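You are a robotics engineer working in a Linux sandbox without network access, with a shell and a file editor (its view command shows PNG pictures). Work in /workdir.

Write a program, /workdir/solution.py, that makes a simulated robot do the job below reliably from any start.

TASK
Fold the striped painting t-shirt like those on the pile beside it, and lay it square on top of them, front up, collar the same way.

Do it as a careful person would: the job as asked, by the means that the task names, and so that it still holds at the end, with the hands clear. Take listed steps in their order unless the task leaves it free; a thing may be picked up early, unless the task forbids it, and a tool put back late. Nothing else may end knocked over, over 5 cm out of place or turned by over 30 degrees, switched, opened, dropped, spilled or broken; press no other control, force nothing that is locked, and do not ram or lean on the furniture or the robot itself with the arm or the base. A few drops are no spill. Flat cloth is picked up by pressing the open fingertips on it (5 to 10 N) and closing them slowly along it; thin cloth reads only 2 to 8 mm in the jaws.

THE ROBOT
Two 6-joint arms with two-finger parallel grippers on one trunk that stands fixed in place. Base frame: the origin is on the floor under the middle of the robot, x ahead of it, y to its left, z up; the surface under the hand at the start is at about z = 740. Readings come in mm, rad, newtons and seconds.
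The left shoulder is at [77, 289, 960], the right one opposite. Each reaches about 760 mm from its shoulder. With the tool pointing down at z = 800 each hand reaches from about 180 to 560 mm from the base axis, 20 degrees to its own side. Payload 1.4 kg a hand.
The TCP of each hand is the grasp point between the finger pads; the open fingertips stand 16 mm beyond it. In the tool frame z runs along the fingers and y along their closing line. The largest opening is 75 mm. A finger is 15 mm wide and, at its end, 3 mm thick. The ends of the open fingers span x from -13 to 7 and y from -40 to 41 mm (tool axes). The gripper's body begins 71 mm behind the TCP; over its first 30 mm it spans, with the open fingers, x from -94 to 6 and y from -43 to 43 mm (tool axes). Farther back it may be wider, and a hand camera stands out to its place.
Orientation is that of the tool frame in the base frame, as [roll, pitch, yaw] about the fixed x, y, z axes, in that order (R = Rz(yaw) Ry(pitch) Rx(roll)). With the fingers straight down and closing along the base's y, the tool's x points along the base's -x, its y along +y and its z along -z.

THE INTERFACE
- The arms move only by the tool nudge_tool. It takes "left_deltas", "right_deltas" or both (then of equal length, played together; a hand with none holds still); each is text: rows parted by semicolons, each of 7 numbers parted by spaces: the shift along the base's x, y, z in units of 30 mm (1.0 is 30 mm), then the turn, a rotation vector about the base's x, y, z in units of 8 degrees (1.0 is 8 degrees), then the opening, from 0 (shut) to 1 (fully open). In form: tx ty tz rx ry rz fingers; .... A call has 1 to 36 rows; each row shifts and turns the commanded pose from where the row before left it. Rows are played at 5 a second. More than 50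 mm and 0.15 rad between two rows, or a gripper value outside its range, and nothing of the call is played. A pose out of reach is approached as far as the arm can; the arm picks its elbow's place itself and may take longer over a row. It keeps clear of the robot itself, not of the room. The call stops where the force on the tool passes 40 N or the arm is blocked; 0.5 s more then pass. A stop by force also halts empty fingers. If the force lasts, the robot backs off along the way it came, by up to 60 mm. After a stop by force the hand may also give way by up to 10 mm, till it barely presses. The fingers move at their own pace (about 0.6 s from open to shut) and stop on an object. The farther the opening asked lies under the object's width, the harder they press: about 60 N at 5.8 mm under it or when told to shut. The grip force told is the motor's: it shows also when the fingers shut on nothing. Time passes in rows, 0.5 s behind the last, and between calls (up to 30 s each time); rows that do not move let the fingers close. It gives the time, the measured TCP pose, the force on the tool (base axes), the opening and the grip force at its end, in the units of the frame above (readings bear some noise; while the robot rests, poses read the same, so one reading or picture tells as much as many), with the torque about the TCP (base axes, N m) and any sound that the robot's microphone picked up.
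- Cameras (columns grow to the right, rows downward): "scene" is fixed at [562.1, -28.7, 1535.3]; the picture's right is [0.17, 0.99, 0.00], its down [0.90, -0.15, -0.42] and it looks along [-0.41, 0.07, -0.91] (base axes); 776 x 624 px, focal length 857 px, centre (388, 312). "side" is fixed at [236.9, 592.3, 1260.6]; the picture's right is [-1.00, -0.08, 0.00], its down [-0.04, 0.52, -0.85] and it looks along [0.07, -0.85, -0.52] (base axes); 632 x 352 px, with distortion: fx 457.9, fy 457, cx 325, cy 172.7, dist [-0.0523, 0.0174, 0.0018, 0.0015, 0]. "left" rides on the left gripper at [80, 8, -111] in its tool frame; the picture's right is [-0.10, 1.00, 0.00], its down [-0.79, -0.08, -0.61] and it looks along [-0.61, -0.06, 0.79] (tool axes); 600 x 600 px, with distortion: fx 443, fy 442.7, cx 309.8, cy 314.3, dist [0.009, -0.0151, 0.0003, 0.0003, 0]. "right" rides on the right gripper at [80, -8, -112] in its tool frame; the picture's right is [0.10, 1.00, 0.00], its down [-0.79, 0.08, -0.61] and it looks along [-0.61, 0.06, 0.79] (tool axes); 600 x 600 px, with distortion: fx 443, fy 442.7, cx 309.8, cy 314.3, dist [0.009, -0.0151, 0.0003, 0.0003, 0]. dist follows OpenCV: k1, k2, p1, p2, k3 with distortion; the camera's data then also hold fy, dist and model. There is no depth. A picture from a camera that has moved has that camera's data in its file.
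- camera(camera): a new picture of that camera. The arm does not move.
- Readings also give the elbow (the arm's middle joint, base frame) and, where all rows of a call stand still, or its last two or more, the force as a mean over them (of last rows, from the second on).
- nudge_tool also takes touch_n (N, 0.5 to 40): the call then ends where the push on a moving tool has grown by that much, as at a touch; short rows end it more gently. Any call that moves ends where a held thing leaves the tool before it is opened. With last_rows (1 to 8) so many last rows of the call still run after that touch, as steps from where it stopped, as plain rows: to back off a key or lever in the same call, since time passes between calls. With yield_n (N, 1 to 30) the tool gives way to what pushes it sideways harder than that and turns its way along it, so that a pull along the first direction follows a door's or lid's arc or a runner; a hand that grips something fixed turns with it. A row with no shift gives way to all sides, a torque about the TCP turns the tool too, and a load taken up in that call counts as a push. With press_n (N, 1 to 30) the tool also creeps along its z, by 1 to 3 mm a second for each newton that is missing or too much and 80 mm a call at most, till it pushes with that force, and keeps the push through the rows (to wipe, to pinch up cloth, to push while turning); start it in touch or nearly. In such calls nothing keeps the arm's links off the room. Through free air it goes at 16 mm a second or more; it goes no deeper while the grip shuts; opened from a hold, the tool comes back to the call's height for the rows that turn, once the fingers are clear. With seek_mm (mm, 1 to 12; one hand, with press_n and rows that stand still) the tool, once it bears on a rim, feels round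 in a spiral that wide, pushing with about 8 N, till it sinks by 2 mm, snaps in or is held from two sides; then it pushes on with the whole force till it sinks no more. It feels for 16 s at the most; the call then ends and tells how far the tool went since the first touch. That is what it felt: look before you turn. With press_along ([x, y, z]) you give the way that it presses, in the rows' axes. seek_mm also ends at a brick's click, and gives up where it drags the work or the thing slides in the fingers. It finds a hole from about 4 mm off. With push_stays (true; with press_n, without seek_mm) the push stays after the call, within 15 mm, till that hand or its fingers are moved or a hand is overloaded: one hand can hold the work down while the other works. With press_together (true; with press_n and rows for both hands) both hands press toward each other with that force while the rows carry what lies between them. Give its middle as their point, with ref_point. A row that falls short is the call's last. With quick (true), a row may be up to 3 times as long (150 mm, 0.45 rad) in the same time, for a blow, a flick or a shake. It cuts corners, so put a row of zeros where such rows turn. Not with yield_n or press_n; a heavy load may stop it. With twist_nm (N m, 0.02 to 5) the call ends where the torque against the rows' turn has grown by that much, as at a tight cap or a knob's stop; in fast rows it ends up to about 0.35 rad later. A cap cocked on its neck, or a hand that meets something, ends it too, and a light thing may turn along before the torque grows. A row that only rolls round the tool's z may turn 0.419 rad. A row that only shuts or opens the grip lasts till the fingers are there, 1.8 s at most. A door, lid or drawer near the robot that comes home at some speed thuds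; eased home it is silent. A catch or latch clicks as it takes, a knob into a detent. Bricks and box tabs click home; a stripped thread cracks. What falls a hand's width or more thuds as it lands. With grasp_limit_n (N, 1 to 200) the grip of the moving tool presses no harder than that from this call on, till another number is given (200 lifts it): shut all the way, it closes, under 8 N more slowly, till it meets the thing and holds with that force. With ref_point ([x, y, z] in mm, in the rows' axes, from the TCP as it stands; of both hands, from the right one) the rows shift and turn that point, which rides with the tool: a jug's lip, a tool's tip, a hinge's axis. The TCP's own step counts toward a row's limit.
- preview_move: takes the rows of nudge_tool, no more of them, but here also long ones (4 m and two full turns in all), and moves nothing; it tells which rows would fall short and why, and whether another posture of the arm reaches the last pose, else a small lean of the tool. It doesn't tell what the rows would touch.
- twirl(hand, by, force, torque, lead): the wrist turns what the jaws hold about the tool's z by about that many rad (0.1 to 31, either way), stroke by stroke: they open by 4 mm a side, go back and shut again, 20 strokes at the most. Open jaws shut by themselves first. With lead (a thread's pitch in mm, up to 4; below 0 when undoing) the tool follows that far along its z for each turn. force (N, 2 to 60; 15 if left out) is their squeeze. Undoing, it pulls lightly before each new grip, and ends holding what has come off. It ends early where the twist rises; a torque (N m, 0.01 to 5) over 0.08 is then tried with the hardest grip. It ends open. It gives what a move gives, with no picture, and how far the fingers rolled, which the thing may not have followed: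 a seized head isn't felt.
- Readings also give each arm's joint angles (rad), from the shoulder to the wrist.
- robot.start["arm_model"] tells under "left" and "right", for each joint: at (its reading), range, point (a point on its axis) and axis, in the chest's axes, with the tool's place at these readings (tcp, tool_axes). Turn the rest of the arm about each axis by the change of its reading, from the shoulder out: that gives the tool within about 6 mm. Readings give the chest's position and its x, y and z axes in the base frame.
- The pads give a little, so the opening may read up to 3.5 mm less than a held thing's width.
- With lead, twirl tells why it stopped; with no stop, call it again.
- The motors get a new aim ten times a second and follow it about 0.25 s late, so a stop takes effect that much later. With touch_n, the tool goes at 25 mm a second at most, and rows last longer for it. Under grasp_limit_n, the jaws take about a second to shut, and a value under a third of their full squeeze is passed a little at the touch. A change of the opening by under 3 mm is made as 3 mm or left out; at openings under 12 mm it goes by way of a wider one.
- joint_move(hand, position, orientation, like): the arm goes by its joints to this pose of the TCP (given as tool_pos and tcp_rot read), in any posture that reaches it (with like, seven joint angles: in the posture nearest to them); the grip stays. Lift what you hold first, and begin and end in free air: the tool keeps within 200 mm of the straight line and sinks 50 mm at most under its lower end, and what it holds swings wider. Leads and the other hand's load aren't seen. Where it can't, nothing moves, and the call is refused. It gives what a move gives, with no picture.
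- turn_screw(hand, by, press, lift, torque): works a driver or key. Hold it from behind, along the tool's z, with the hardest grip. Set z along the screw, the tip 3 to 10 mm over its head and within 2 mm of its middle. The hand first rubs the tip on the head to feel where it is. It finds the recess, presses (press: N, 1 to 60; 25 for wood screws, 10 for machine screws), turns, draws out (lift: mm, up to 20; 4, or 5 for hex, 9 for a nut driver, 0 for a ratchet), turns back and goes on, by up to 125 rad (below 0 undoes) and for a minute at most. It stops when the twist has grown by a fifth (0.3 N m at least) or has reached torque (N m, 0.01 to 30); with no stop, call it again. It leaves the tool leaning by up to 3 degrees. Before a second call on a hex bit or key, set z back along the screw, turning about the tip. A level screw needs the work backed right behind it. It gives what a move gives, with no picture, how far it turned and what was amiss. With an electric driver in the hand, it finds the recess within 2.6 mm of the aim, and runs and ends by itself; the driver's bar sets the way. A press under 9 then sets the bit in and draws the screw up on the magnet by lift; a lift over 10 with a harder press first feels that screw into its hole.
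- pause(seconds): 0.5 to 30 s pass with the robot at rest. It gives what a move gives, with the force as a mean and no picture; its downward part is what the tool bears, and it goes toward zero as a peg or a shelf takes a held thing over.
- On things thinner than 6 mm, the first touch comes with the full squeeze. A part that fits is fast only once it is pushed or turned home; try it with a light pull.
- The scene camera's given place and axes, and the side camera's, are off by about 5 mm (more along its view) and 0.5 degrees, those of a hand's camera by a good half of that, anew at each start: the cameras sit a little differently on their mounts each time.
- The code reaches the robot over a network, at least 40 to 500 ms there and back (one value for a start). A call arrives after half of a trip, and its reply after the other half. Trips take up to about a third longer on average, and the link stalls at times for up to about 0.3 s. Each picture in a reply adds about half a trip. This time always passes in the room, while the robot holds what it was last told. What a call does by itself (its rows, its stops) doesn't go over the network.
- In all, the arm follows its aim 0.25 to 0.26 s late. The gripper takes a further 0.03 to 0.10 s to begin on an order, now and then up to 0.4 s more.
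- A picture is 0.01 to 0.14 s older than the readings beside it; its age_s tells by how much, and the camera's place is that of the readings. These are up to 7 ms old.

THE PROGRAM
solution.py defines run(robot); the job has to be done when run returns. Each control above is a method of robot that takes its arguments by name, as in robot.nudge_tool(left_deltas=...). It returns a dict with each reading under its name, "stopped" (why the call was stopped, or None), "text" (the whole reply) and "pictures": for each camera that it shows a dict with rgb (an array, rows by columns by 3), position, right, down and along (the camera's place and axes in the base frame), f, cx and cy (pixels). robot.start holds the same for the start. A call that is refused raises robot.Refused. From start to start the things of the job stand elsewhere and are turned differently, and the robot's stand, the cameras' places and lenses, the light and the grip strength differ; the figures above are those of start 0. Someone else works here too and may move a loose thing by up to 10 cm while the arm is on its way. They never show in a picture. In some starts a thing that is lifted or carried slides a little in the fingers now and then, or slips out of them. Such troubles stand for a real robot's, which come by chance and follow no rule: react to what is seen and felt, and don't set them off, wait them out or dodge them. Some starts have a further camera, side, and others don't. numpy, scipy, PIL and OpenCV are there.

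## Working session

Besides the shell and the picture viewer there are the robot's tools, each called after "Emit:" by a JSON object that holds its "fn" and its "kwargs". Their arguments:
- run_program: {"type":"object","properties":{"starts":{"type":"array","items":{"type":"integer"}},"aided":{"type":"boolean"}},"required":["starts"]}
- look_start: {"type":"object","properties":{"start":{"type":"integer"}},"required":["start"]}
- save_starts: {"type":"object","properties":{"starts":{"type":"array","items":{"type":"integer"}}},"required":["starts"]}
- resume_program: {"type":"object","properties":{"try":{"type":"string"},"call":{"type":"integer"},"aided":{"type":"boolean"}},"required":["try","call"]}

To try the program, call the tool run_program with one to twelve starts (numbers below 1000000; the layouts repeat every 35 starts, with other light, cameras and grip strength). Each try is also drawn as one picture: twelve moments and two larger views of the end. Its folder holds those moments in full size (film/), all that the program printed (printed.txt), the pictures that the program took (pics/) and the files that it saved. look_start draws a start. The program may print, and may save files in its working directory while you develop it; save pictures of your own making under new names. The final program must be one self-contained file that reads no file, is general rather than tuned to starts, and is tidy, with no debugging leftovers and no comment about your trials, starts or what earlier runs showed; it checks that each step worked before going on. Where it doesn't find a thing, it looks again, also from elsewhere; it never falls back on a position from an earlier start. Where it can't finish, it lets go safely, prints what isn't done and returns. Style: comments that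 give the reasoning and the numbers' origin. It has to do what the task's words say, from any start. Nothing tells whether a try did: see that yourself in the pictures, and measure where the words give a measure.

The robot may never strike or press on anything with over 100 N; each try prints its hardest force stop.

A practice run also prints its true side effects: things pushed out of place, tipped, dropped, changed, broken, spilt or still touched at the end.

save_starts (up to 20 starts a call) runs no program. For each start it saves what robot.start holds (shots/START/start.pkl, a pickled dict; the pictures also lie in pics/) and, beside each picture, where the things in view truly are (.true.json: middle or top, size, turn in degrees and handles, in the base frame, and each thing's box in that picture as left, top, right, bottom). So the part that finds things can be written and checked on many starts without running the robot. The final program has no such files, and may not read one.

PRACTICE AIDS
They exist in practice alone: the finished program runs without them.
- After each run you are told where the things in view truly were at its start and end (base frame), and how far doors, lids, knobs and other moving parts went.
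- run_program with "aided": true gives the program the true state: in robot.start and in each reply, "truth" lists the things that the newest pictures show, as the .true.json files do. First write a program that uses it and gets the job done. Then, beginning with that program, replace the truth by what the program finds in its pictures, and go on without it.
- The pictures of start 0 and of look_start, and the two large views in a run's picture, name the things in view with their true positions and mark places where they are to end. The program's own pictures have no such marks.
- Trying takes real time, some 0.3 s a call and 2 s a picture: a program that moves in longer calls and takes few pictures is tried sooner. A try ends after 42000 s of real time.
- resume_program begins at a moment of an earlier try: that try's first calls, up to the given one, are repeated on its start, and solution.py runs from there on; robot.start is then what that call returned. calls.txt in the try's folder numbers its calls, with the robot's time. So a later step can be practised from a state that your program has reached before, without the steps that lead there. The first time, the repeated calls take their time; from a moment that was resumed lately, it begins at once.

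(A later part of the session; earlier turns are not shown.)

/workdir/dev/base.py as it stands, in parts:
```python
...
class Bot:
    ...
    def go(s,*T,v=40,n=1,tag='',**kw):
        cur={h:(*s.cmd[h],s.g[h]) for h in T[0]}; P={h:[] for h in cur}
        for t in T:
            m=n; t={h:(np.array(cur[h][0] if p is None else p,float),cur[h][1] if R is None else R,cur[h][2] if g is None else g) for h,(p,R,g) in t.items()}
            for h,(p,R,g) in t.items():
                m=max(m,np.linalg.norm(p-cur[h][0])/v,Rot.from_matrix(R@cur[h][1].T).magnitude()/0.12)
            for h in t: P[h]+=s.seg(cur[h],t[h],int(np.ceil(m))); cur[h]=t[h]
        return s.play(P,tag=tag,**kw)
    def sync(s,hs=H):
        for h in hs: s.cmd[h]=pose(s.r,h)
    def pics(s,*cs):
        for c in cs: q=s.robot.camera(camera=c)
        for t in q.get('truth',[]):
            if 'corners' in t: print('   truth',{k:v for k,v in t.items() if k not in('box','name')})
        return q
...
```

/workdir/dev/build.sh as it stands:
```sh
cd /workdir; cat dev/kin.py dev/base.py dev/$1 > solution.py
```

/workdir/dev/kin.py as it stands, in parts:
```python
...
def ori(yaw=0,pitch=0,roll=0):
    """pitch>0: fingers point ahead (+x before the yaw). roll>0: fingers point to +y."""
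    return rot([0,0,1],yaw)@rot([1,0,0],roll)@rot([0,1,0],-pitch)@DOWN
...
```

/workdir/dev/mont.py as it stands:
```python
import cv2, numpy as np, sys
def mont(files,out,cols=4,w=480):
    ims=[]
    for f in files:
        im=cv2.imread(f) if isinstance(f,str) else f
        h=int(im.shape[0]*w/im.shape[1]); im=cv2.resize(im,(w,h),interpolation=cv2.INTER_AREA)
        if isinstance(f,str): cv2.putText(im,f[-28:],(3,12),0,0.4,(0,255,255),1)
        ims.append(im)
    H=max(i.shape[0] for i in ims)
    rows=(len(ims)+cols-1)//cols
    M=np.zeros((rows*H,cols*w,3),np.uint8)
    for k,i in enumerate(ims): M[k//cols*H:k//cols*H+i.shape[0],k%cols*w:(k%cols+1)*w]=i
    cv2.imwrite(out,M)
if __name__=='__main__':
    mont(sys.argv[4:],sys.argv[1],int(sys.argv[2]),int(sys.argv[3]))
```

View /workdir/dev/m1.png

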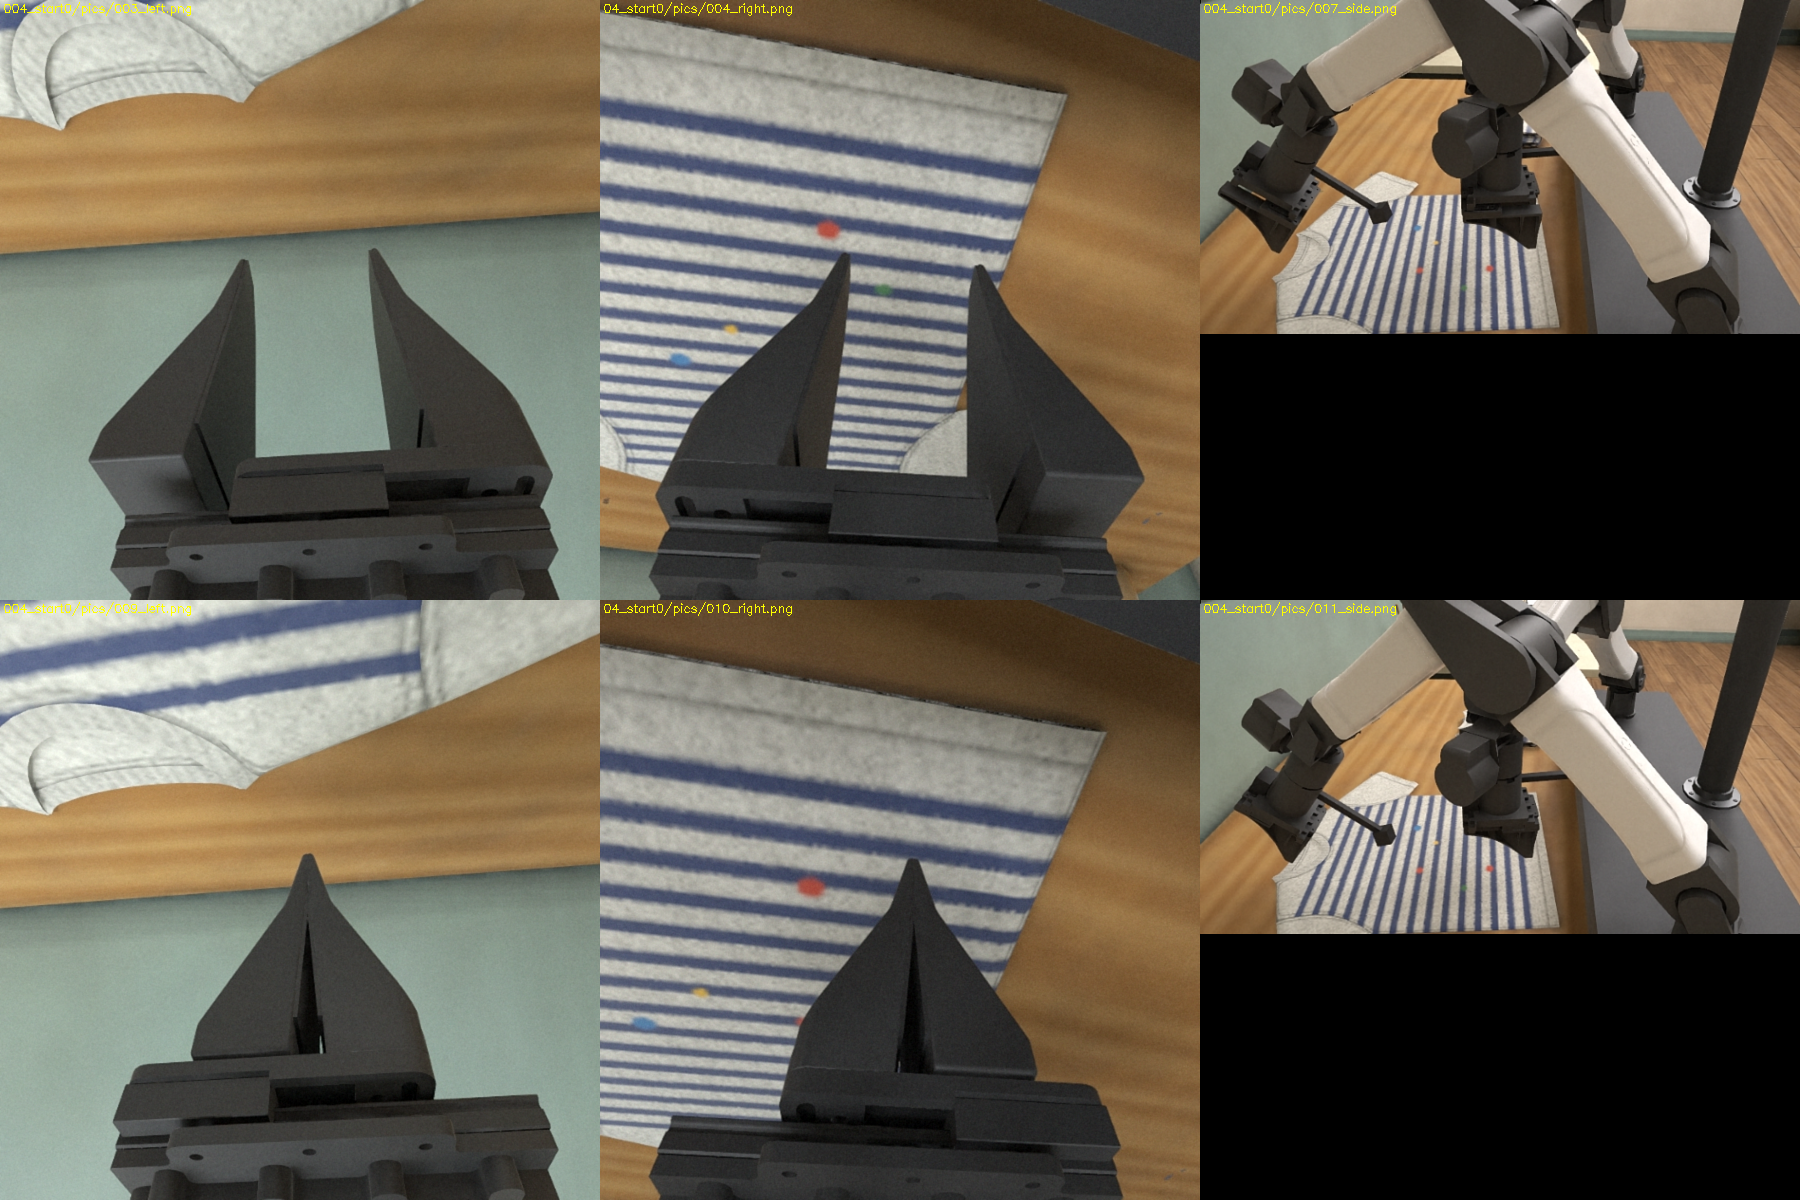

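```bash
cd /workdir; cat > dev/e2.py <<'E'
def run(robot):
    b=Bot(robot)
    t=[t for t in robot.start['truth'] if 'corners' in t][0]
    c=np.array(t['own_corners']);hem=(c[0]+c[1])/2;u=np.array(t['neck'])-hem;u[2]=0;u/=np.linalg.norm(u);v=np.cross([0,0,1],u)
    yaw=np.degrees(np.arctan2(u[1],u[0]))
    def S(a,l,z): p=hem+a*u+l*v; p[2]=z; return p
    G=0.55
    def at(a,l,z,g=None,pitch=40):
        R=ori(yaw,pitch)
        return {'left':(S(a,l,z)-16*R[:,2],R,g),'right':(S(a,-l,z)-16*R[:,2],R,g)}
    b.go(at(395,105,860,G),at(395,105,760,G),tag='over')
    b.pics('left','right')
    b.go({h:(None,None,G) for h in H},n=10,press_n=7,press_along=[0,0,-1],tag='press')
    b.pics('side')
    b.go({h:(None,None,0) for h in H},n=8,press_n=7,press_along=[0,0,-1],tag='pinch')
    b.pics('left','right','side')
    b.sync()
    b.go(at(395,105,800),v=20,tag='lift')
    b.pics('side')
    b.go(at(330,105,950,pitch=55),v=20,tag='lift')
    b.pics('left','right','side')
    b.go(at(200,105,1150,pitch=70),v=30,tag='lift')
    b.pics('side','scene')
    b.go(at(200,105,1220,pitch=80),v=30,tag='lift')
    b.pics('side','scene')
E
bash dev/build.sh e2.py
```

```text
(no output)
```

Emit:
{"fn": "run_program", "kwargs": {"starts": [8], "aided": true}}

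```text
start 8: the program ran to its end; ended at 34 s after 21 calls; force stops 0; side effects: painting tee is still touched; picture: runs/005_start8/film.png
truly, at the start (base frame, mm): striped t-shirt middle [457.0, 64.0, 742.0], its own corners (two of the hem, then the upper outer ends) [[220.0, 223.0, 742.0], [232.0, -110.0, 742.0], [581.0, -184.0, 743.0], [563.0, 320.0, 743.0]], the middle of its top edge [660.0, 71.0, 742.0], 100% lying open; folded striped t-shirt middle [330.0, -425.0, 771.0], turned -89.0 degrees; folded striped t-shirt middle [340.0, -421.0, 750.0], turned -91.0 degrees
truly, at the end (base frame, mm): striped t-shirt middle [354.0, 67.0, 992.0], its own corners (two of the hem, then the upper outer ends) [[293.0, 159.0, 786.0], [329.0, -52.0, 761.0], [398.0, -73.0, 1003.0], [375.0, 172.0, 1015.0]], the middle of its top edge [414.0, 58.0, 1141.0], 17% lying open
2, -1.6, 10.0] w 2.7
   truth {'centre': [508.0, 67.0, 743.0], 'corners': [[272.0, 225.0, 742.0], [284.0, -109.0, 742.0], [640.0, -160.0, 743.0], [620.0, 305.0, 744.0]], 'top_z': 759.0, 'own_corners': [[272.0, 225.0, 742.0], [284.0, -109.0, 742.0], [648.0, -151.0, 742.0], [629.0, 297.0, 745.0]], 'lies_open': 0.99, 'neck': [705.0, 73.0, 742.0]}
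[lift] t=23.6 real 68  
     l [577.  167.9 760.7] err [-30.   -6.4 -51.6] [-0.4  7.2 -2. ] F [-5.7, -0.1, 2.6] w 2.7
     r [595.  -32.1 767.5] err [-19.    3.5 -44.8] [0.1 4.6 1.4] F [10.4, 6.9, -0.2] w 2.7
   truth {'centre': [486.0, 65.0, 745.0], 'corners': [[269.0, 224.0, 742.0], [282.0, -108.0, 742.0], [631.0, -158.0, 743.0], [608.0, 295.0, 742.0]], 'top_z': 777.0, 'own_corners': [[269.0, 224.0, 742.0], [282.0, -108.0, 742.0], [637.0, -147.0, 744.0], [613.0, 283.0, 742.0]], 'lies_open': 0.85, 'neck': [628.0, 69.0, 742.0]}
[lift] t=26.6 real 81  
     l [497.7 165.3 898.5] err [-41.5  -6.7 -60.7] [-0.2 10.7 -2.2] F [4.6, -5.0, -1.5] w 2.7
     r [505.6 -39.3 891.3] err [-40.6  -1.4 -67.9] [-1.3 10.3  1.5] F [6.6, 7.2, 0.7] w 2.7
   truth {'centre': [443.0, 64.0, 789.0], 'corners': [[267.0, 224.0, 742.0], [282.0, -108.0, 742.0], [535.0, -85.0, 770.0], [508.0, 221.0, 770.0]], 'top_z': 900.0, 'own_corners': [[267.0, 224.0, 742.0], [282.0, -108.0, 742.0], [533.0, -86.0, 758.0], [508.0, 221.0, 770.0]], 'lies_open': 0.59, 'neck': [543.0, 64.0, 862.0]}
[lift] t=30.4 real 49  
     l [ 362.8  162.2 1092.7] err [-44.6  -5.4 -62.8] [ 0.  11.6 -2. ] F [0.5, 0.8, -4.2] w 2.7
     r [ 373.8  -45.5 1084. ] err [-40.6  -3.2 -71.5] [-0.7 11.2  0.7] F [-1.3, 1.3, -2.5] w 2.7
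   truth {'centre': [345.0, 67.0, 932.0], 'corners': [[261.0, 241.0, 743.0], [302.0, -86.0, 747.0], [400.0, -77.0, 1013.0], [377.0, 224.0, 964.0]], 'top_z': 1093.0, 'own_corners': [[261.0, 241.0, 743.0], [302.0, -86.0, 747.0], [387.0, -75.0, 939.0], [377.0, 157.0, 953.0]], 'lies_open': 0.27, 'neck': [414.0, 61.0, 1068.0]}
[lift] t=32.8 real 32  
     l [ 363.   161.9 1157.1] err [-43.6  -5.7 -65.7] [ 0.1 11.9 -1.8] F [-0.8, 0.8, -6.7] w 2.7
     r [ 369.9  -48.6 1148.8] err [-43.7  -6.3 -74. ] [-1.3 11.5  0.6] F [-0.2, 2.0, -1.4] w 2.7
   truth {'centre': [352.0, 67.0, 992.0], 'corners': [[304.0, 194.0, 955.0], [344.0, -89.0, 1018.0], [404.0, -70.0, 1078.0], [358.0, 228.0, 1023.0]], 'top_z': 1166.0, 'own_corners': [[290.0, 165.0, 786.0], [316.0, -55.0, 762.0], [397.0, -69.0, 1002.0], [374.0, 172.0, 1015.0]], 'lies_open': 0.17, 'neck': [414.0, 58.0, 1141.0]}
```

```bash
cd /workdir; grep -v -e truth -e '!!' runs/005_start8/printed.txt | head -9; python3 dev/mont.py dev/m1.png 4 480 $(ls runs/005_start8/pics/*.png | sed -n 5,20p)
```

```text
[over] t=3.1 real 8  
     l [607.3 171.  775.5] err [ 0.3 -3.3  3.2] [-0.1 -0.3 -0.1] F [-4.4, 1.3, 2.8] w 41.0
     r [616.  -34.7 778.2] err [2.  0.9 5.9] [ 0.7  0.  -0.2] F [-2.3, -0.8, 2.1] w 41.0
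[press] t=6.7 real 99  
     l [616.7 171.1 757.1] err [  9.7  -3.2 -15.2] [-0.5 -2.5  0.2] F [-3.8, 0.3, 5.8] w 41.0
     r [625.1 -29.6 767.7] err [11.1  6.  -4.6] [ 1.7 -2.4 -0.1] F [6.1, 4.1, 2.7] w 41.0
[pinch] t=20.5 real 548  
     l [651.4 163.9 753.7] err [ 44.4 -10.4 -18.6] [ -2.3 -11.    0.5] F [-1.7, 0.5, 9.0] w 2.7
     r [656.5 -15.2 764.2] err [42.5 20.4 -8.1] [  4.8 -11.   -0.6] F [-3.2, -1.6, 10.0] w 2.7
```

View /workdir/dev/m1.png

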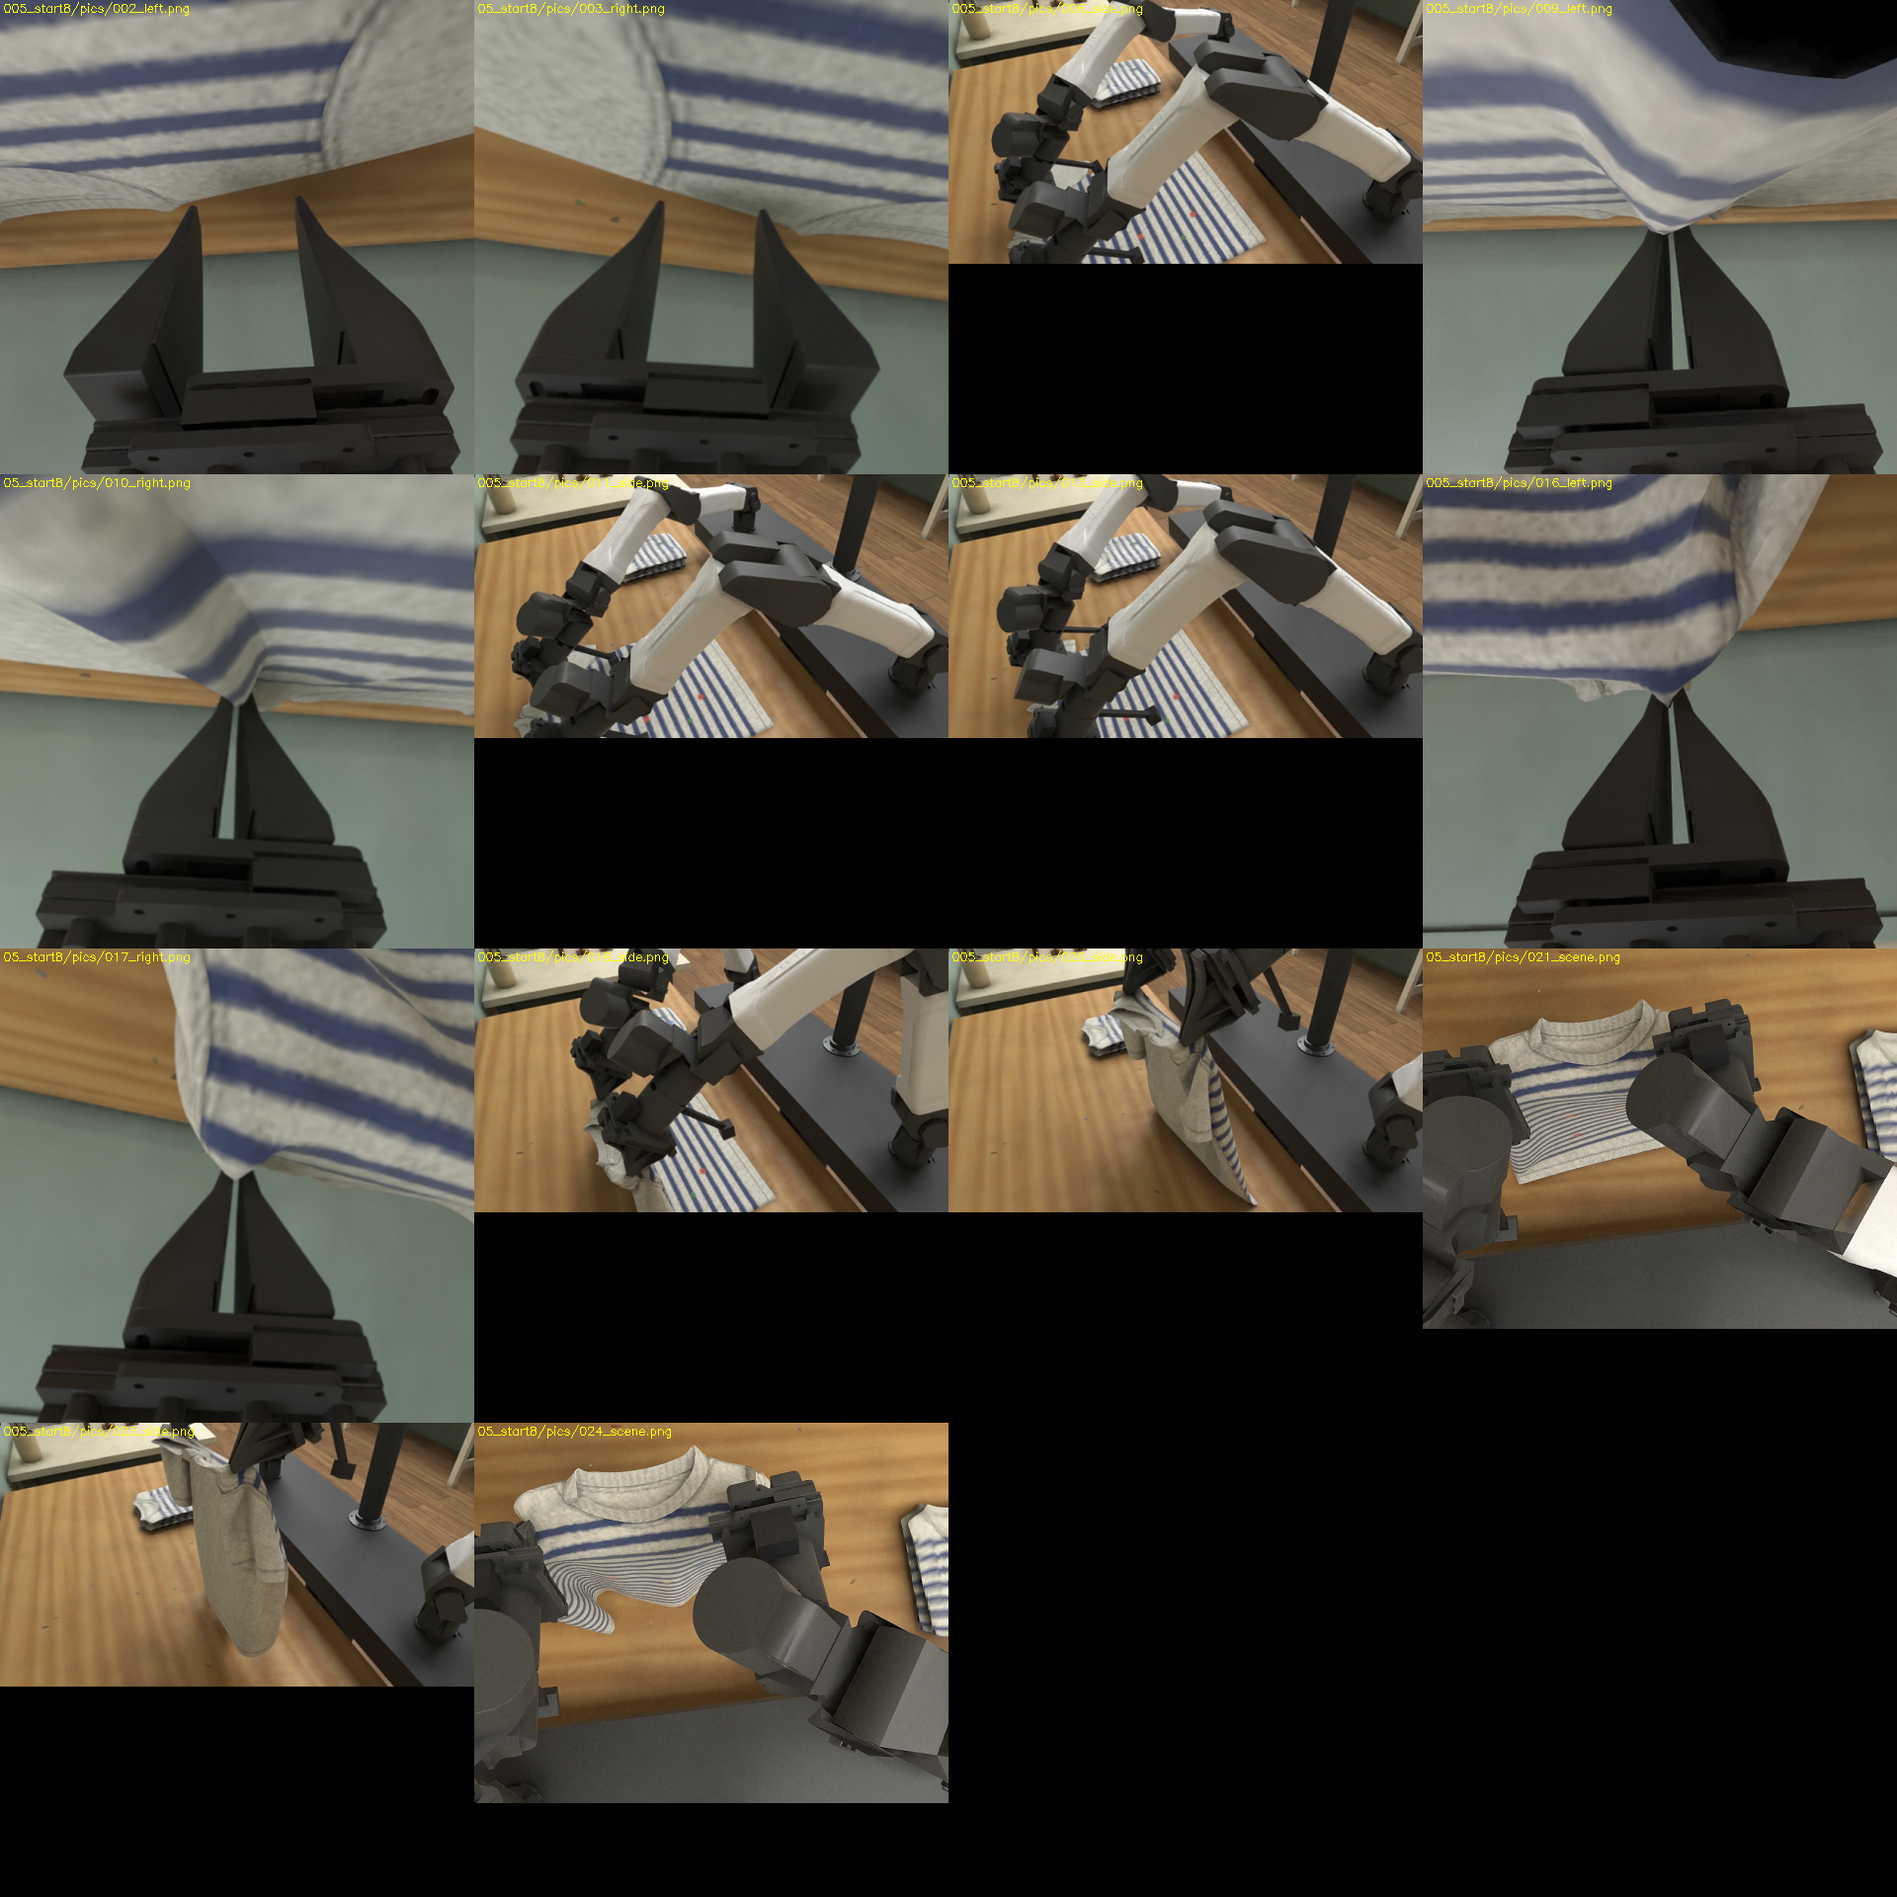

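View /workdir/runs/005_start8/film.png

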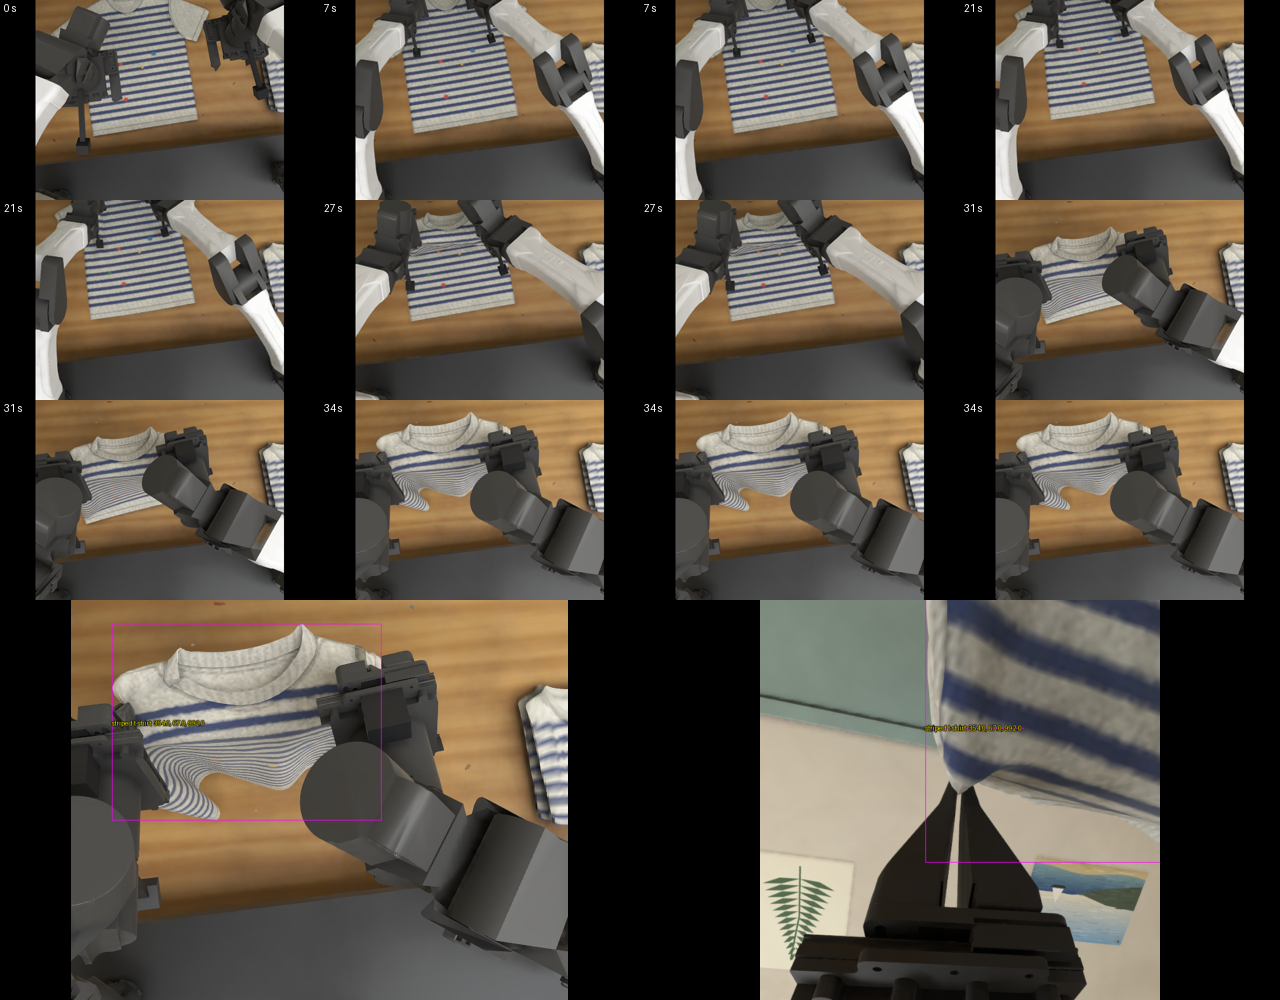

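```bash
cd /workdir; which gcc g++ cc clang tcc rustc go as ld node java; python3 --version; python3 - <<'E'
import pkgutil
print(sorted(m.name for m in pkgutil.iter_modules() if 'site-packages' in str(m.module_finder) or 'dist-packages' in str(m.module_finder)))
E
lscpu | grep -E 'Model name|Flags' | cut -c1-600
```

```text
Python 3.13.15
['OpenGL', 'PIL', 'absl', 'etils', 'fsspec', 'glfw', 'importlib_resources', 'mujoco', 'numpy', 'scipy', 'typing_extensions', 'zipp']which: no gcc in (/usr/local/sbin:/usr/local/bin:/usr/sbin:/usr/bin:/sbin:/bin)
which: no g++ in (/usr/local/sbin:/usr/local/bin:/usr/sbin:/usr/bin:/sbin:/bin)
which: no cc in (/usr/local/sbin:/usr/local/bin:/usr/sbin:/usr/bin:/sbin:/bin)
which: no clang in (/usr/local/sbin:/usr/local/bin:/usr/sbin:/usr/bin:/sbin:/bin)
which: no tcc in (/usr/local/sbin:/usr/local/bin:/usr/sbin:/usr/bin:/sbin:/bin)
which: no rustc in (/usr/local/sbin:/usr/local/bin:/usr/sbin:/usr/bin:/sbin:/bin)
which: no go in (/usr/local/sbin:/usr/local/bin:/usr/sbin:/usr/bin:/sbin:/bin)
which: no as in (/usr/local/sbin:/usr/local/bin:/usr/sbin:/usr/bin:/sbin:/bin)
which: no ld in (/usr/local/sbin:/usr/local/bin:/usr/sbin:/usr/bin:/sbin:/bin)
which: no node in (/usr/local/sbin:/usr/local/bin:/usr/sbin:/usr/bin:/sbin:/bin)
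which: no java in (/usr/local/sbin:/usr/local/bin:/usr/sbin:/usr/bin:/sbin:/bin)
bash: lscpu: command not found
```

```bash
cd /workdir; cat > dev/e3.py <<'E'
def run(robot):
    b=Bot(robot); log=[]
    print('wall',time.time())
    def rec(tag):
        log.append((tag,{h:b.cmd[h] for h in H},{k:v for k,v in b.r.items() if k not in('pictures','truth')}))
    def T(pl,pr,z,pitch,g=0.5):
        R=ori(0,pitch); return {'left':(np.array([*pl,z])-16*R[:,2],R,g),'right':(np.array([*pr,z])-16*R[:,2],R,g)}
    b.go({'left':([330,330,950],ori(0,10),0.5),'right':([330,-300,950],ori(0,10),0.5)})
    for pl,pr,pitch in (((300,450),(520,-330),5),((450,440),(560,-330),15),((600,400),(630,-330),30)):
        b.go(T(pl,pr,850,pitch),T(pl,pr,755,pitch),tag='over'); rec('over')
        for z in (745,735,725,715,700):
            b.go(T(pl,pr,z,pitch),n=2,tag=str(z)); rec(z)
        b.go(T(pl,pr,850,pitch)); rec('up')
    pickle.dump(log,open('log.pkl','wb'))
    print('wall',time.time())
E
bash dev/build.sh e3.py
```

```text
(no output)
```

Emit:
{"fn": "run_program", "kwargs": {"starts": [1,2,30]}}

```text
start 1: the program ran to its end; ended at 32 s after 22 calls; force stops 0; side effects: none; picture: runs/006_start1/film.png
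truly, at the start (base frame, mm): striped t-shirt middle [411.0, -8.0, 742.0], its own corners (two of the hem, then the upper outer ends) [[177.0, 155.0, 742.0], [183.0, -178.0, 742.0], [530.0, -258.0, 743.0], [521.0, 247.0, 743.0]], the middle of its top edge [614.0, -4.0, 742.0], 100% lying open; folded striped t-shirt middle [330.0, -425.0, 771.0], turned -89.0 degrees; folded striped t-shirt middle [340.0, -421.0, 750.0], turned -91.0 degrees
truly, at the end (base frame, mm): striped t-shirt middle [411.0, -8.0, 742.0], its own corners (two of the hem, then the upper outer ends) [[177.0, 155.0, 742.0], [183.0, -178.0, 742.0], [530.0, -258.0, 743.0], [521.0, 247.0, 743.0]], the middle of its top edge [614.0, -4.0, 742.0], 100% lying open; folded striped t-shirt middle [330.0, -425.0, 771.0], turned -89.0 degrees; folded striped t-shirt middle [340.0, -421.0, 750.0], turned -91.0 degrees
.7 real 3  
     l [446.8 440.3 758.1] err [0.9 0.3 7.6] [ 0.4 -0.2  0. ] F [-2.4, -0.2, 4.0] w 37.0
     r [ 556.6 -330.   755.2] err [0.7 0.  4.7] [-0.1 -0.1 -0.1] F [-3.7, -1.4, 2.0] w 37.0
[725] t=17.9 real 3  
     l [446.8 440.6 757.4] err [ 0.9  0.6 16.9] [ 0.4 -0.2  0. ] F [-2.4, -0.4, 8.9] w 36.9
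     r [ 556.7 -330.2  754.8] err [ 0.8 -0.2 14.3] [-0.1 -0.1 -0.1] F [-3.4, 0.8, 5.0] w 37.0
[715] t=19.1 real 4  
     l [446.6 441.8 756.4] err [ 0.7  1.8 25.9] [ 0.5 -0.2  0.3] F [-3.2, -1.6, 13.8] w 36.9
     r [ 556.6 -330.1  754.4] err [ 0.7 -0.1 23.9] [-0.1 -0.1 -0.1] F [-3.8, 0.2, 7.6] w 36.9
[700] t=20.3 real 3  
     l [446.8 442.  755.1] err [ 0.9  2.  39.6] [0.7 0.1 0.4] F [-9.9, -4.9, 22.9] w 36.7
     r [ 557.  -330.3  753.8] err [ 1.1 -0.3 38.3] [-0.1 -0.  -0.3] F [-10.8, 0.6, 14.6] w 36.9
[] t=21.9 real 4  
     l [442.4 438.9 862.3] err [-3.5 -1.1 -3.2] [0.6 0.4 0.2] F [-2.3, -1.4, -2.7] w 37.0
     r [ 554.3 -331.1  861.8] err [-1.6 -1.1 -3.7] [-0.1  0.4 -0.3] F [5.6, -0.1, -1.0] w 37.0
[over] t=24.1 real 5  
     l [593.7 402.4 772.2] err [1.7 2.4 3.3] [ 0.3 -0.5  0.1] F [-5.5, -0.6, 1.7] w 37.0
     r [ 623.  -331.7  774.9] err [ 1.  -1.7  6. ] [-0.2 -0.6 -0.1] F [8.7, -1.1, -0.3] w 37.0
[745] t=25.3 real 3  
     l [593.3 402.3 762.4] err [1.3 2.3 3.5] [ 0.3 -0.5  0.1] F [2.0, 0.0, 2.5] w 37.0
     r [ 622.  -330.7  762.4] err [ 0.  -0.7  3.5] [-0.2 -0.4 -0. ] F [-7.7, 0.2, 1.4] w 37.0
[735] t=26.5 real 3  
     l [593.5 402.1 761.5] err [ 1.5  2.1 12.6] [ 0.3 -0.5  0.1] F [-2.6, 0.1, 4.2] w 37.0
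     r [ 622.5 -330.9  753.4] err [ 0.5 -0.9  4.5] [-0.2 -0.5 -0. ] F [-0.7, 0.3, 2.0] w 37.0
[725] t=27.7 real 3  
     l [593.6 401.9 760.6] err [ 1.6  1.9 21.7] [ 0.3 -0.6  0.1] F [-4.6, -0.6, 7.9] w 37.0
     r [ 622.6 -330.9  752.9] err [ 0.6 -0.9 14. ] [-0.2 -0.5 -0. ] F [-4.5, 0.2, 5.0] w 37.0
[715] t=28.8 real 3  
     l [593.9 402.  759.8] err [ 1.9  2.  30.9] [ 0.1 -0.6 -0. ] F [-6.4, -0.1, 12.0] w 37.0
     r [ 623.  -330.5  752.2] err [ 1.  -0.5 23.3] [-0.1 -0.5  0. ] F [-10.6, 0.1, 8.0] w 37.0
[700] t=30.0 real 3  
     l [594.3 402.  758.1] err [ 2.3  2.  44.2] [-0.  -0.4 -0.1] F [-15.6, -1.3, 19.1] w 37.0
     r [ 623.4 -330.6  751.5] err [ 1.4 -0.6 37.6] [ 0.1 -0.1  0.1] F [-15.4, 0.2, 15.0] w 37.0
[] t=31.6 real 4  
     l [591.2 401.6 861.6] err [-0.8  1.6 -2.3] [-0.1 -0.  -0. ] F [-11.2, -2.1, -1.0] w 37.0
     r [ 621.7 -330.6  860.8] err [-0.3 -0.6 -3.1] [ 0.1 -0.1  0.1] F [-2.5, 0.7, -2.7] w 37.0
wall 1798580248.970595

start 2: the program ran to its end; ended at 28 s after 22 calls; force stops 0; side effects: none; picture: runs/006_start2/film.png
truly, at the start (base frame, mm): striped t-shirt middle [430.0, 9.0, 742.0], its own corners (two of the hem, then the upper outer ends) [[232.0, 215.0, 742.0], [172.0, -113.0, 742.0], [497.0, -260.0, 743.0], [588.0, 237.0, 743.0]], the middle of its top edge [630.0, -27.0, 742.0], 100% lying open; folded striped t-shirt middle [330.0, -475.0, 771.0], turned -89.0 degrees; folded striped t-shirt middle [340.0, -471.0, 750.0], turned -91.0 degrees
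truly, at the end (base frame, mm): striped t-shirt middle [430.0, 9.0, 742.0], its own corners (two of the hem, then the upper outer ends) [[232.0, 215.0, 742.0], [172.0, -113.0, 742.0], [497.0, -260.0, 743.0], [588.0, 237.0, 743.0]], the middle of its top edge [630.0, -27.0, 742.0], 100% lying open; brush crock middle [745.0, 490.0, 840.0], turned 77.0 degrees; folded striped t-shirt middle [340.0, -471.0, 750.0], turned -91.0 degrees; folded striped t-shirt middle [330.0, -475.0, 771.0], turned -89.0 degrees
.9 real 2  
     l [446.9 441.7 759.6] err [1.  1.7 9.1] [ 0.2 -0.1  0.1] F [-5.9, -0.9, 5.8] w 38.1
     r [ 556.6 -331.2  757.4] err [ 0.7 -1.2  6.9] [ 0.  -0.2 -0.1] F [-8.0, 0.7, 5.7] w 37.1
[725] t=15.8 real 2  
     l [447.  441.8 758.7] err [ 1.1  1.8 18.2] [ 0.3 -0.1  0.4] F [-6.0, -1.7, 10.1] w 37.7
     r [ 556.6 -331.2  757. ] err [ 0.7 -1.2 16.5] [ 0.  -0.2 -0.1] F [-1.2, 0.7, 6.4] w 37.1
[715] t=16.9 real 3  
     l [446.9 442.2 757.5] err [ 1.   2.2 27. ] [ 0.4 -0.   0.5] F [-5.8, -1.8, 15.2] w 37.7
     r [ 556.9 -330.2  756.5] err [ 1.  -0.2 26. ] [ 0.  -0.2  0. ] F [-6.7, 0.7, 9.3] w 37.1
[700] t=17.9 real 3  
     l [447.3 442.1 756. ] err [ 1.4  2.1 40.5] [0.4 0.2 0.6] F [-8.6, -3.7, 22.4] w 37.7
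     r [ 556.6 -330.3  755.3] err [ 0.7 -0.3 39.8] [ 0.2 -0.2  0.1] F [-11.1, 0.7, 13.9] w 37.1
[] t=19.3 real 3  
     l [444.1 440.1 862.3] err [-1.8  0.1 -3.2] [0.2 0.5 0.5] F [-2.0, 0.0, -2.8] w 38.1
     r [ 554.9 -330.6  862.6] err [-1.  -0.6 -2.9] [ 0.2  0.2 -0. ] F [-5.5, 0.8, -3.3] w 37.1
[over] t=21.3 real 4  
     l [592.8 402.5 773.3] err [0.8 2.5 4.4] [ 0.2 -0.3  0. ] F [-0.1, 0.3, 1.9] w 38.1
     r [ 623.3 -331.3  772.7] err [ 1.3 -1.3  3.8] [ 0.  -0.5 -0. ] F [0.4, -0.1, 1.0] w 37.1
[745] t=22.3 real 2  
     l [593.  401.6 764.1] err [1.  1.6 5.2] [ 0.1 -0.3 -0. ] F [0.3, 0.8, 0.8] w 38.1
     r [ 622.4 -330.4  762.5] err [ 0.4 -0.4  3.6] [-0.  -0.4  0. ] F [3.7, -0.6, -0.2] w 37.1
[735] t=23.3 real 3  
     l [593.  401.5 762.9] err [ 1.   1.5 14. ] [ 0.2 -0.4  0. ] F [-2.0, 0.7, 4.6] w 38.1
     r [ 623.2 -331.2  758. ] err [ 1.2 -1.2  9.1] [-0.  -0.5 -0.1] F [-3.5, 0.8, 3.7] w 37.1
[725] t=24.3 real 3  
     l [593.1 401.5 762. ] err [ 1.1  1.5 23.1] [ 0.1 -0.4  0. ] F [-6.1, -1.0, 8.6] w 37.9
     r [ 623.  -331.2  757.3] err [ 1.  -1.2 18.4] [-0.  -0.6  0. ] F [-4.0, 0.4, 6.4] w 37.1
[715] t=25.3 real 3  
     l [593.1 401.6 761.1] err [ 1.1  1.6 32.2] [ 0.1 -0.4  0.3] F [-8.8, -2.8, 12.9] w 37.7
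     r [ 623.  -331.1  756.8] err [ 1.  -1.1 27.9] [-0.  -0.6  0. ] F [-7.3, 0.8, 10.4] w 37.1
[700] t=26.3 real 3  
     l [593.6 401.9 759.3] err [ 1.6  1.9 45.4] [ 0.  -0.2  0.6] F [-14.3, -3.6, 18.2] w 37.7
     r [ 623.6 -331.   755.5] err [ 1.6 -1.  41.6] [ 0.2 -0.6  0. ] F [-14.6, -0.2, 16.4] w 36.9
[] t=27.7 real 3  
     l [592.3 400.7 862.4] err [ 0.3  0.7 -1.5] [ 0.1 -0.3  0.3] F [3.8, 1.7, -0.6] w 38.1
     r [ 621.3 -330.   861.6] err [-0.7  0.  -2.3] [ 0.2 -0.3  0. ] F [-9.8, -0.5, -1.0] w 37.1
wall 1798580238.096781

start 30: the program ran to its end; ended at 31 s after 22 calls; force stops 0; side effects: none; picture: runs/006_start30/film.png
truly, at the start (base frame, mm): striped t-shirt middle [436.0, -28.0, 742.0], its own corners (two of the hem, then the upper outer ends) [[199.0, 130.0, 742.0], [211.0, -203.0, 742.0], [560.0, -276.0, 743.0], [542.0, 229.0, 743.0]], the middle of its top edge [639.0, -20.0, 742.0], 100% lying open; folded striped t-shirt middle [380.0, -475.0, 771.0], turned -89.0 degrees; folded striped t-shirt middle [390.0, -471.0, 750.0], turned -91.0 degrees
truly, at the end (base frame, mm): striped t-shirt middle [436.0, -28.0, 742.0], its own corners (two of the hem, then the upper outer ends) [[199.0, 130.0, 742.0], [211.0, -203.0, 742.0], [560.0, -276.0, 743.0], [542.0, 229.0, 743.0]], the middle of its top edge [639.0, -20.0, 742.0], 100% lying open; brush crock middle [795.0, 490.0, 840.0], turned 77.0 degrees; folded striped t-shirt middle [390.0, -471.0, 750.0], turned -91.0 degrees; folded striped t-shirt middle [380.0, -475.0, 771.0], turned -89.0 degrees
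735] t=16.5 real 3  
     l [447.5 441.9 756.6] err [1.6 1.9 6.1] [ 0.3 -0.3  0. ] F [-0.6, 0.9, 3.6] w 37.2
     r [ 556.8 -329.9  757.9] err [0.9 0.1 7.4] [-0.2 -0.3  0. ] F [0.0, -0.8, 2.2] w 36.9
[725] t=17.7 real 3  
     l [447.4 442.1 756.1] err [ 1.5  2.1 15.6] [ 0.3 -0.3  0. ] F [-3.3, -0.4, 8.4] w 37.2
     r [ 556.7 -329.7  757.3] err [ 0.8  0.3 16.8] [-0.2 -0.3  0.2] F [0.0, -0.4, 6.2] w 36.9
[715] t=18.9 real 4  
     l [447.4 442.4 755.3] err [ 1.5  2.4 24.8] [ 0.3 -0.3  0. ] F [-5.6, -1.2, 13.6] w 37.2
     r [ 556.9 -329.9  756.8] err [ 1.   0.1 26.3] [-0.1 -0.3  0.1] F [-1.8, -0.2, 9.4] w 36.9
[700] t=20.0 real 3  
     l [447.7 442.4 754.2] err [ 1.8  2.4 38.7] [ 0.2 -0.2  0.1] F [-8.2, -2.8, 22.0] w 37.2
     r [ 557.3 -329.9  755.4] err [ 1.4  0.1 39.9] [-0.1 -0.3  0.2] F [-7.9, -0.5, 14.7] w 36.9
[] t=21.6 real 4  
     l [443.4 439.9 861.8] err [-2.5 -0.1 -3.7] [0.1 0.3 0.1] F [-3.0, -1.0, -1.6] w 37.2
     r [ 554.4 -330.1  863.1] err [-1.5 -0.1 -2.4] [0.  0.1 0.1] F [-2.7, 0.0, -3.5] w 36.9
[over] t=23.7 real 5  
     l [593.3 401.7 771.2] err [1.3 1.7 2.3] [ 0.1 -0.4  0. ] F [-2.6, 0.3, 1.4] w 37.2
     r [ 621.6 -330.3  773.9] err [-0.4 -0.3  5. ] [-0.2 -0.1 -0. ] F [-0.3, -0.3, 2.3] w 36.9
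[745] t=25.0 real 4  
     l [592.6 401.9 761.7] err [0.6 1.9 2.8] [ 0.  -0.3 -0. ] F [0.2, 0.4, 1.3] w 37.2
     r [ 621.9 -330.   763.5] err [-0.1  0.   4.6] [-0.2 -0.2 -0. ] F [7.4, -0.5, -0.8] w 36.9
[735] t=26.1 real 3  
     l [592.6 401.8 756.5] err [0.6 1.8 7.6] [ 0.1 -0.3  0. ] F [-2.9, 0.4, 3.5] w 37.2
     r [ 621.7 -330.4  759. ] err [-0.3 -0.4 10.1] [-0.2 -0.3 -0.1] F [-6.3, 0.7, 3.3] w 36.9
[725] t=27.3 real 3  
     l [592.6 401.7 755.6] err [ 0.6  1.7 16.7] [ 0.2 -0.3  0.2] F [-7.2, -1.8, 7.2] w 37.2
     r [ 621.8 -330.5  758.5] err [-0.2 -0.5 19.6] [-0.2 -0.3 -0.1] F [-5.9, -0.2, 6.0] w 36.9
[715] t=28.5 real 3  
     l [592.9 401.7 755. ] err [ 0.9  1.7 26.1] [ 0.2 -0.3  0.2] F [-6.8, -1.6, 10.9] w 37.2
     r [ 622.1 -330.5  757.3] err [ 0.1 -0.5 28.4] [-0.1 -0.3 -0.1] F [-9.7, 0.2, 9.4] w 36.9
[700] t=29.6 real 3  
     l [593.2 401.6 754.1] err [ 1.2  1.6 40.2] [ 0.2 -0.3  0.5] F [-8.7, -0.7, 15.4] w 36.9
     r [ 622.5 -330.7  755.9] err [ 0.5 -0.7 42. ] [-0.1 -0.1 -0.1] F [-13.2, 0.1, 16.5] w 36.9
[] t=31.2 real 4  
     l [590.7 400.6 860.7] err [-1.3  0.6 -3.2] [0.2 0.  0.4] F [3.4, -0.1, -1.0] w 37.2
     r [ 620.6 -329.6  861.9] err [-1.4  0.4 -2. ] [-0.1  0.1 -0.1] F [-11.0, 0.3, -1.5] w 36.9
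wall 1798580249.005408
```

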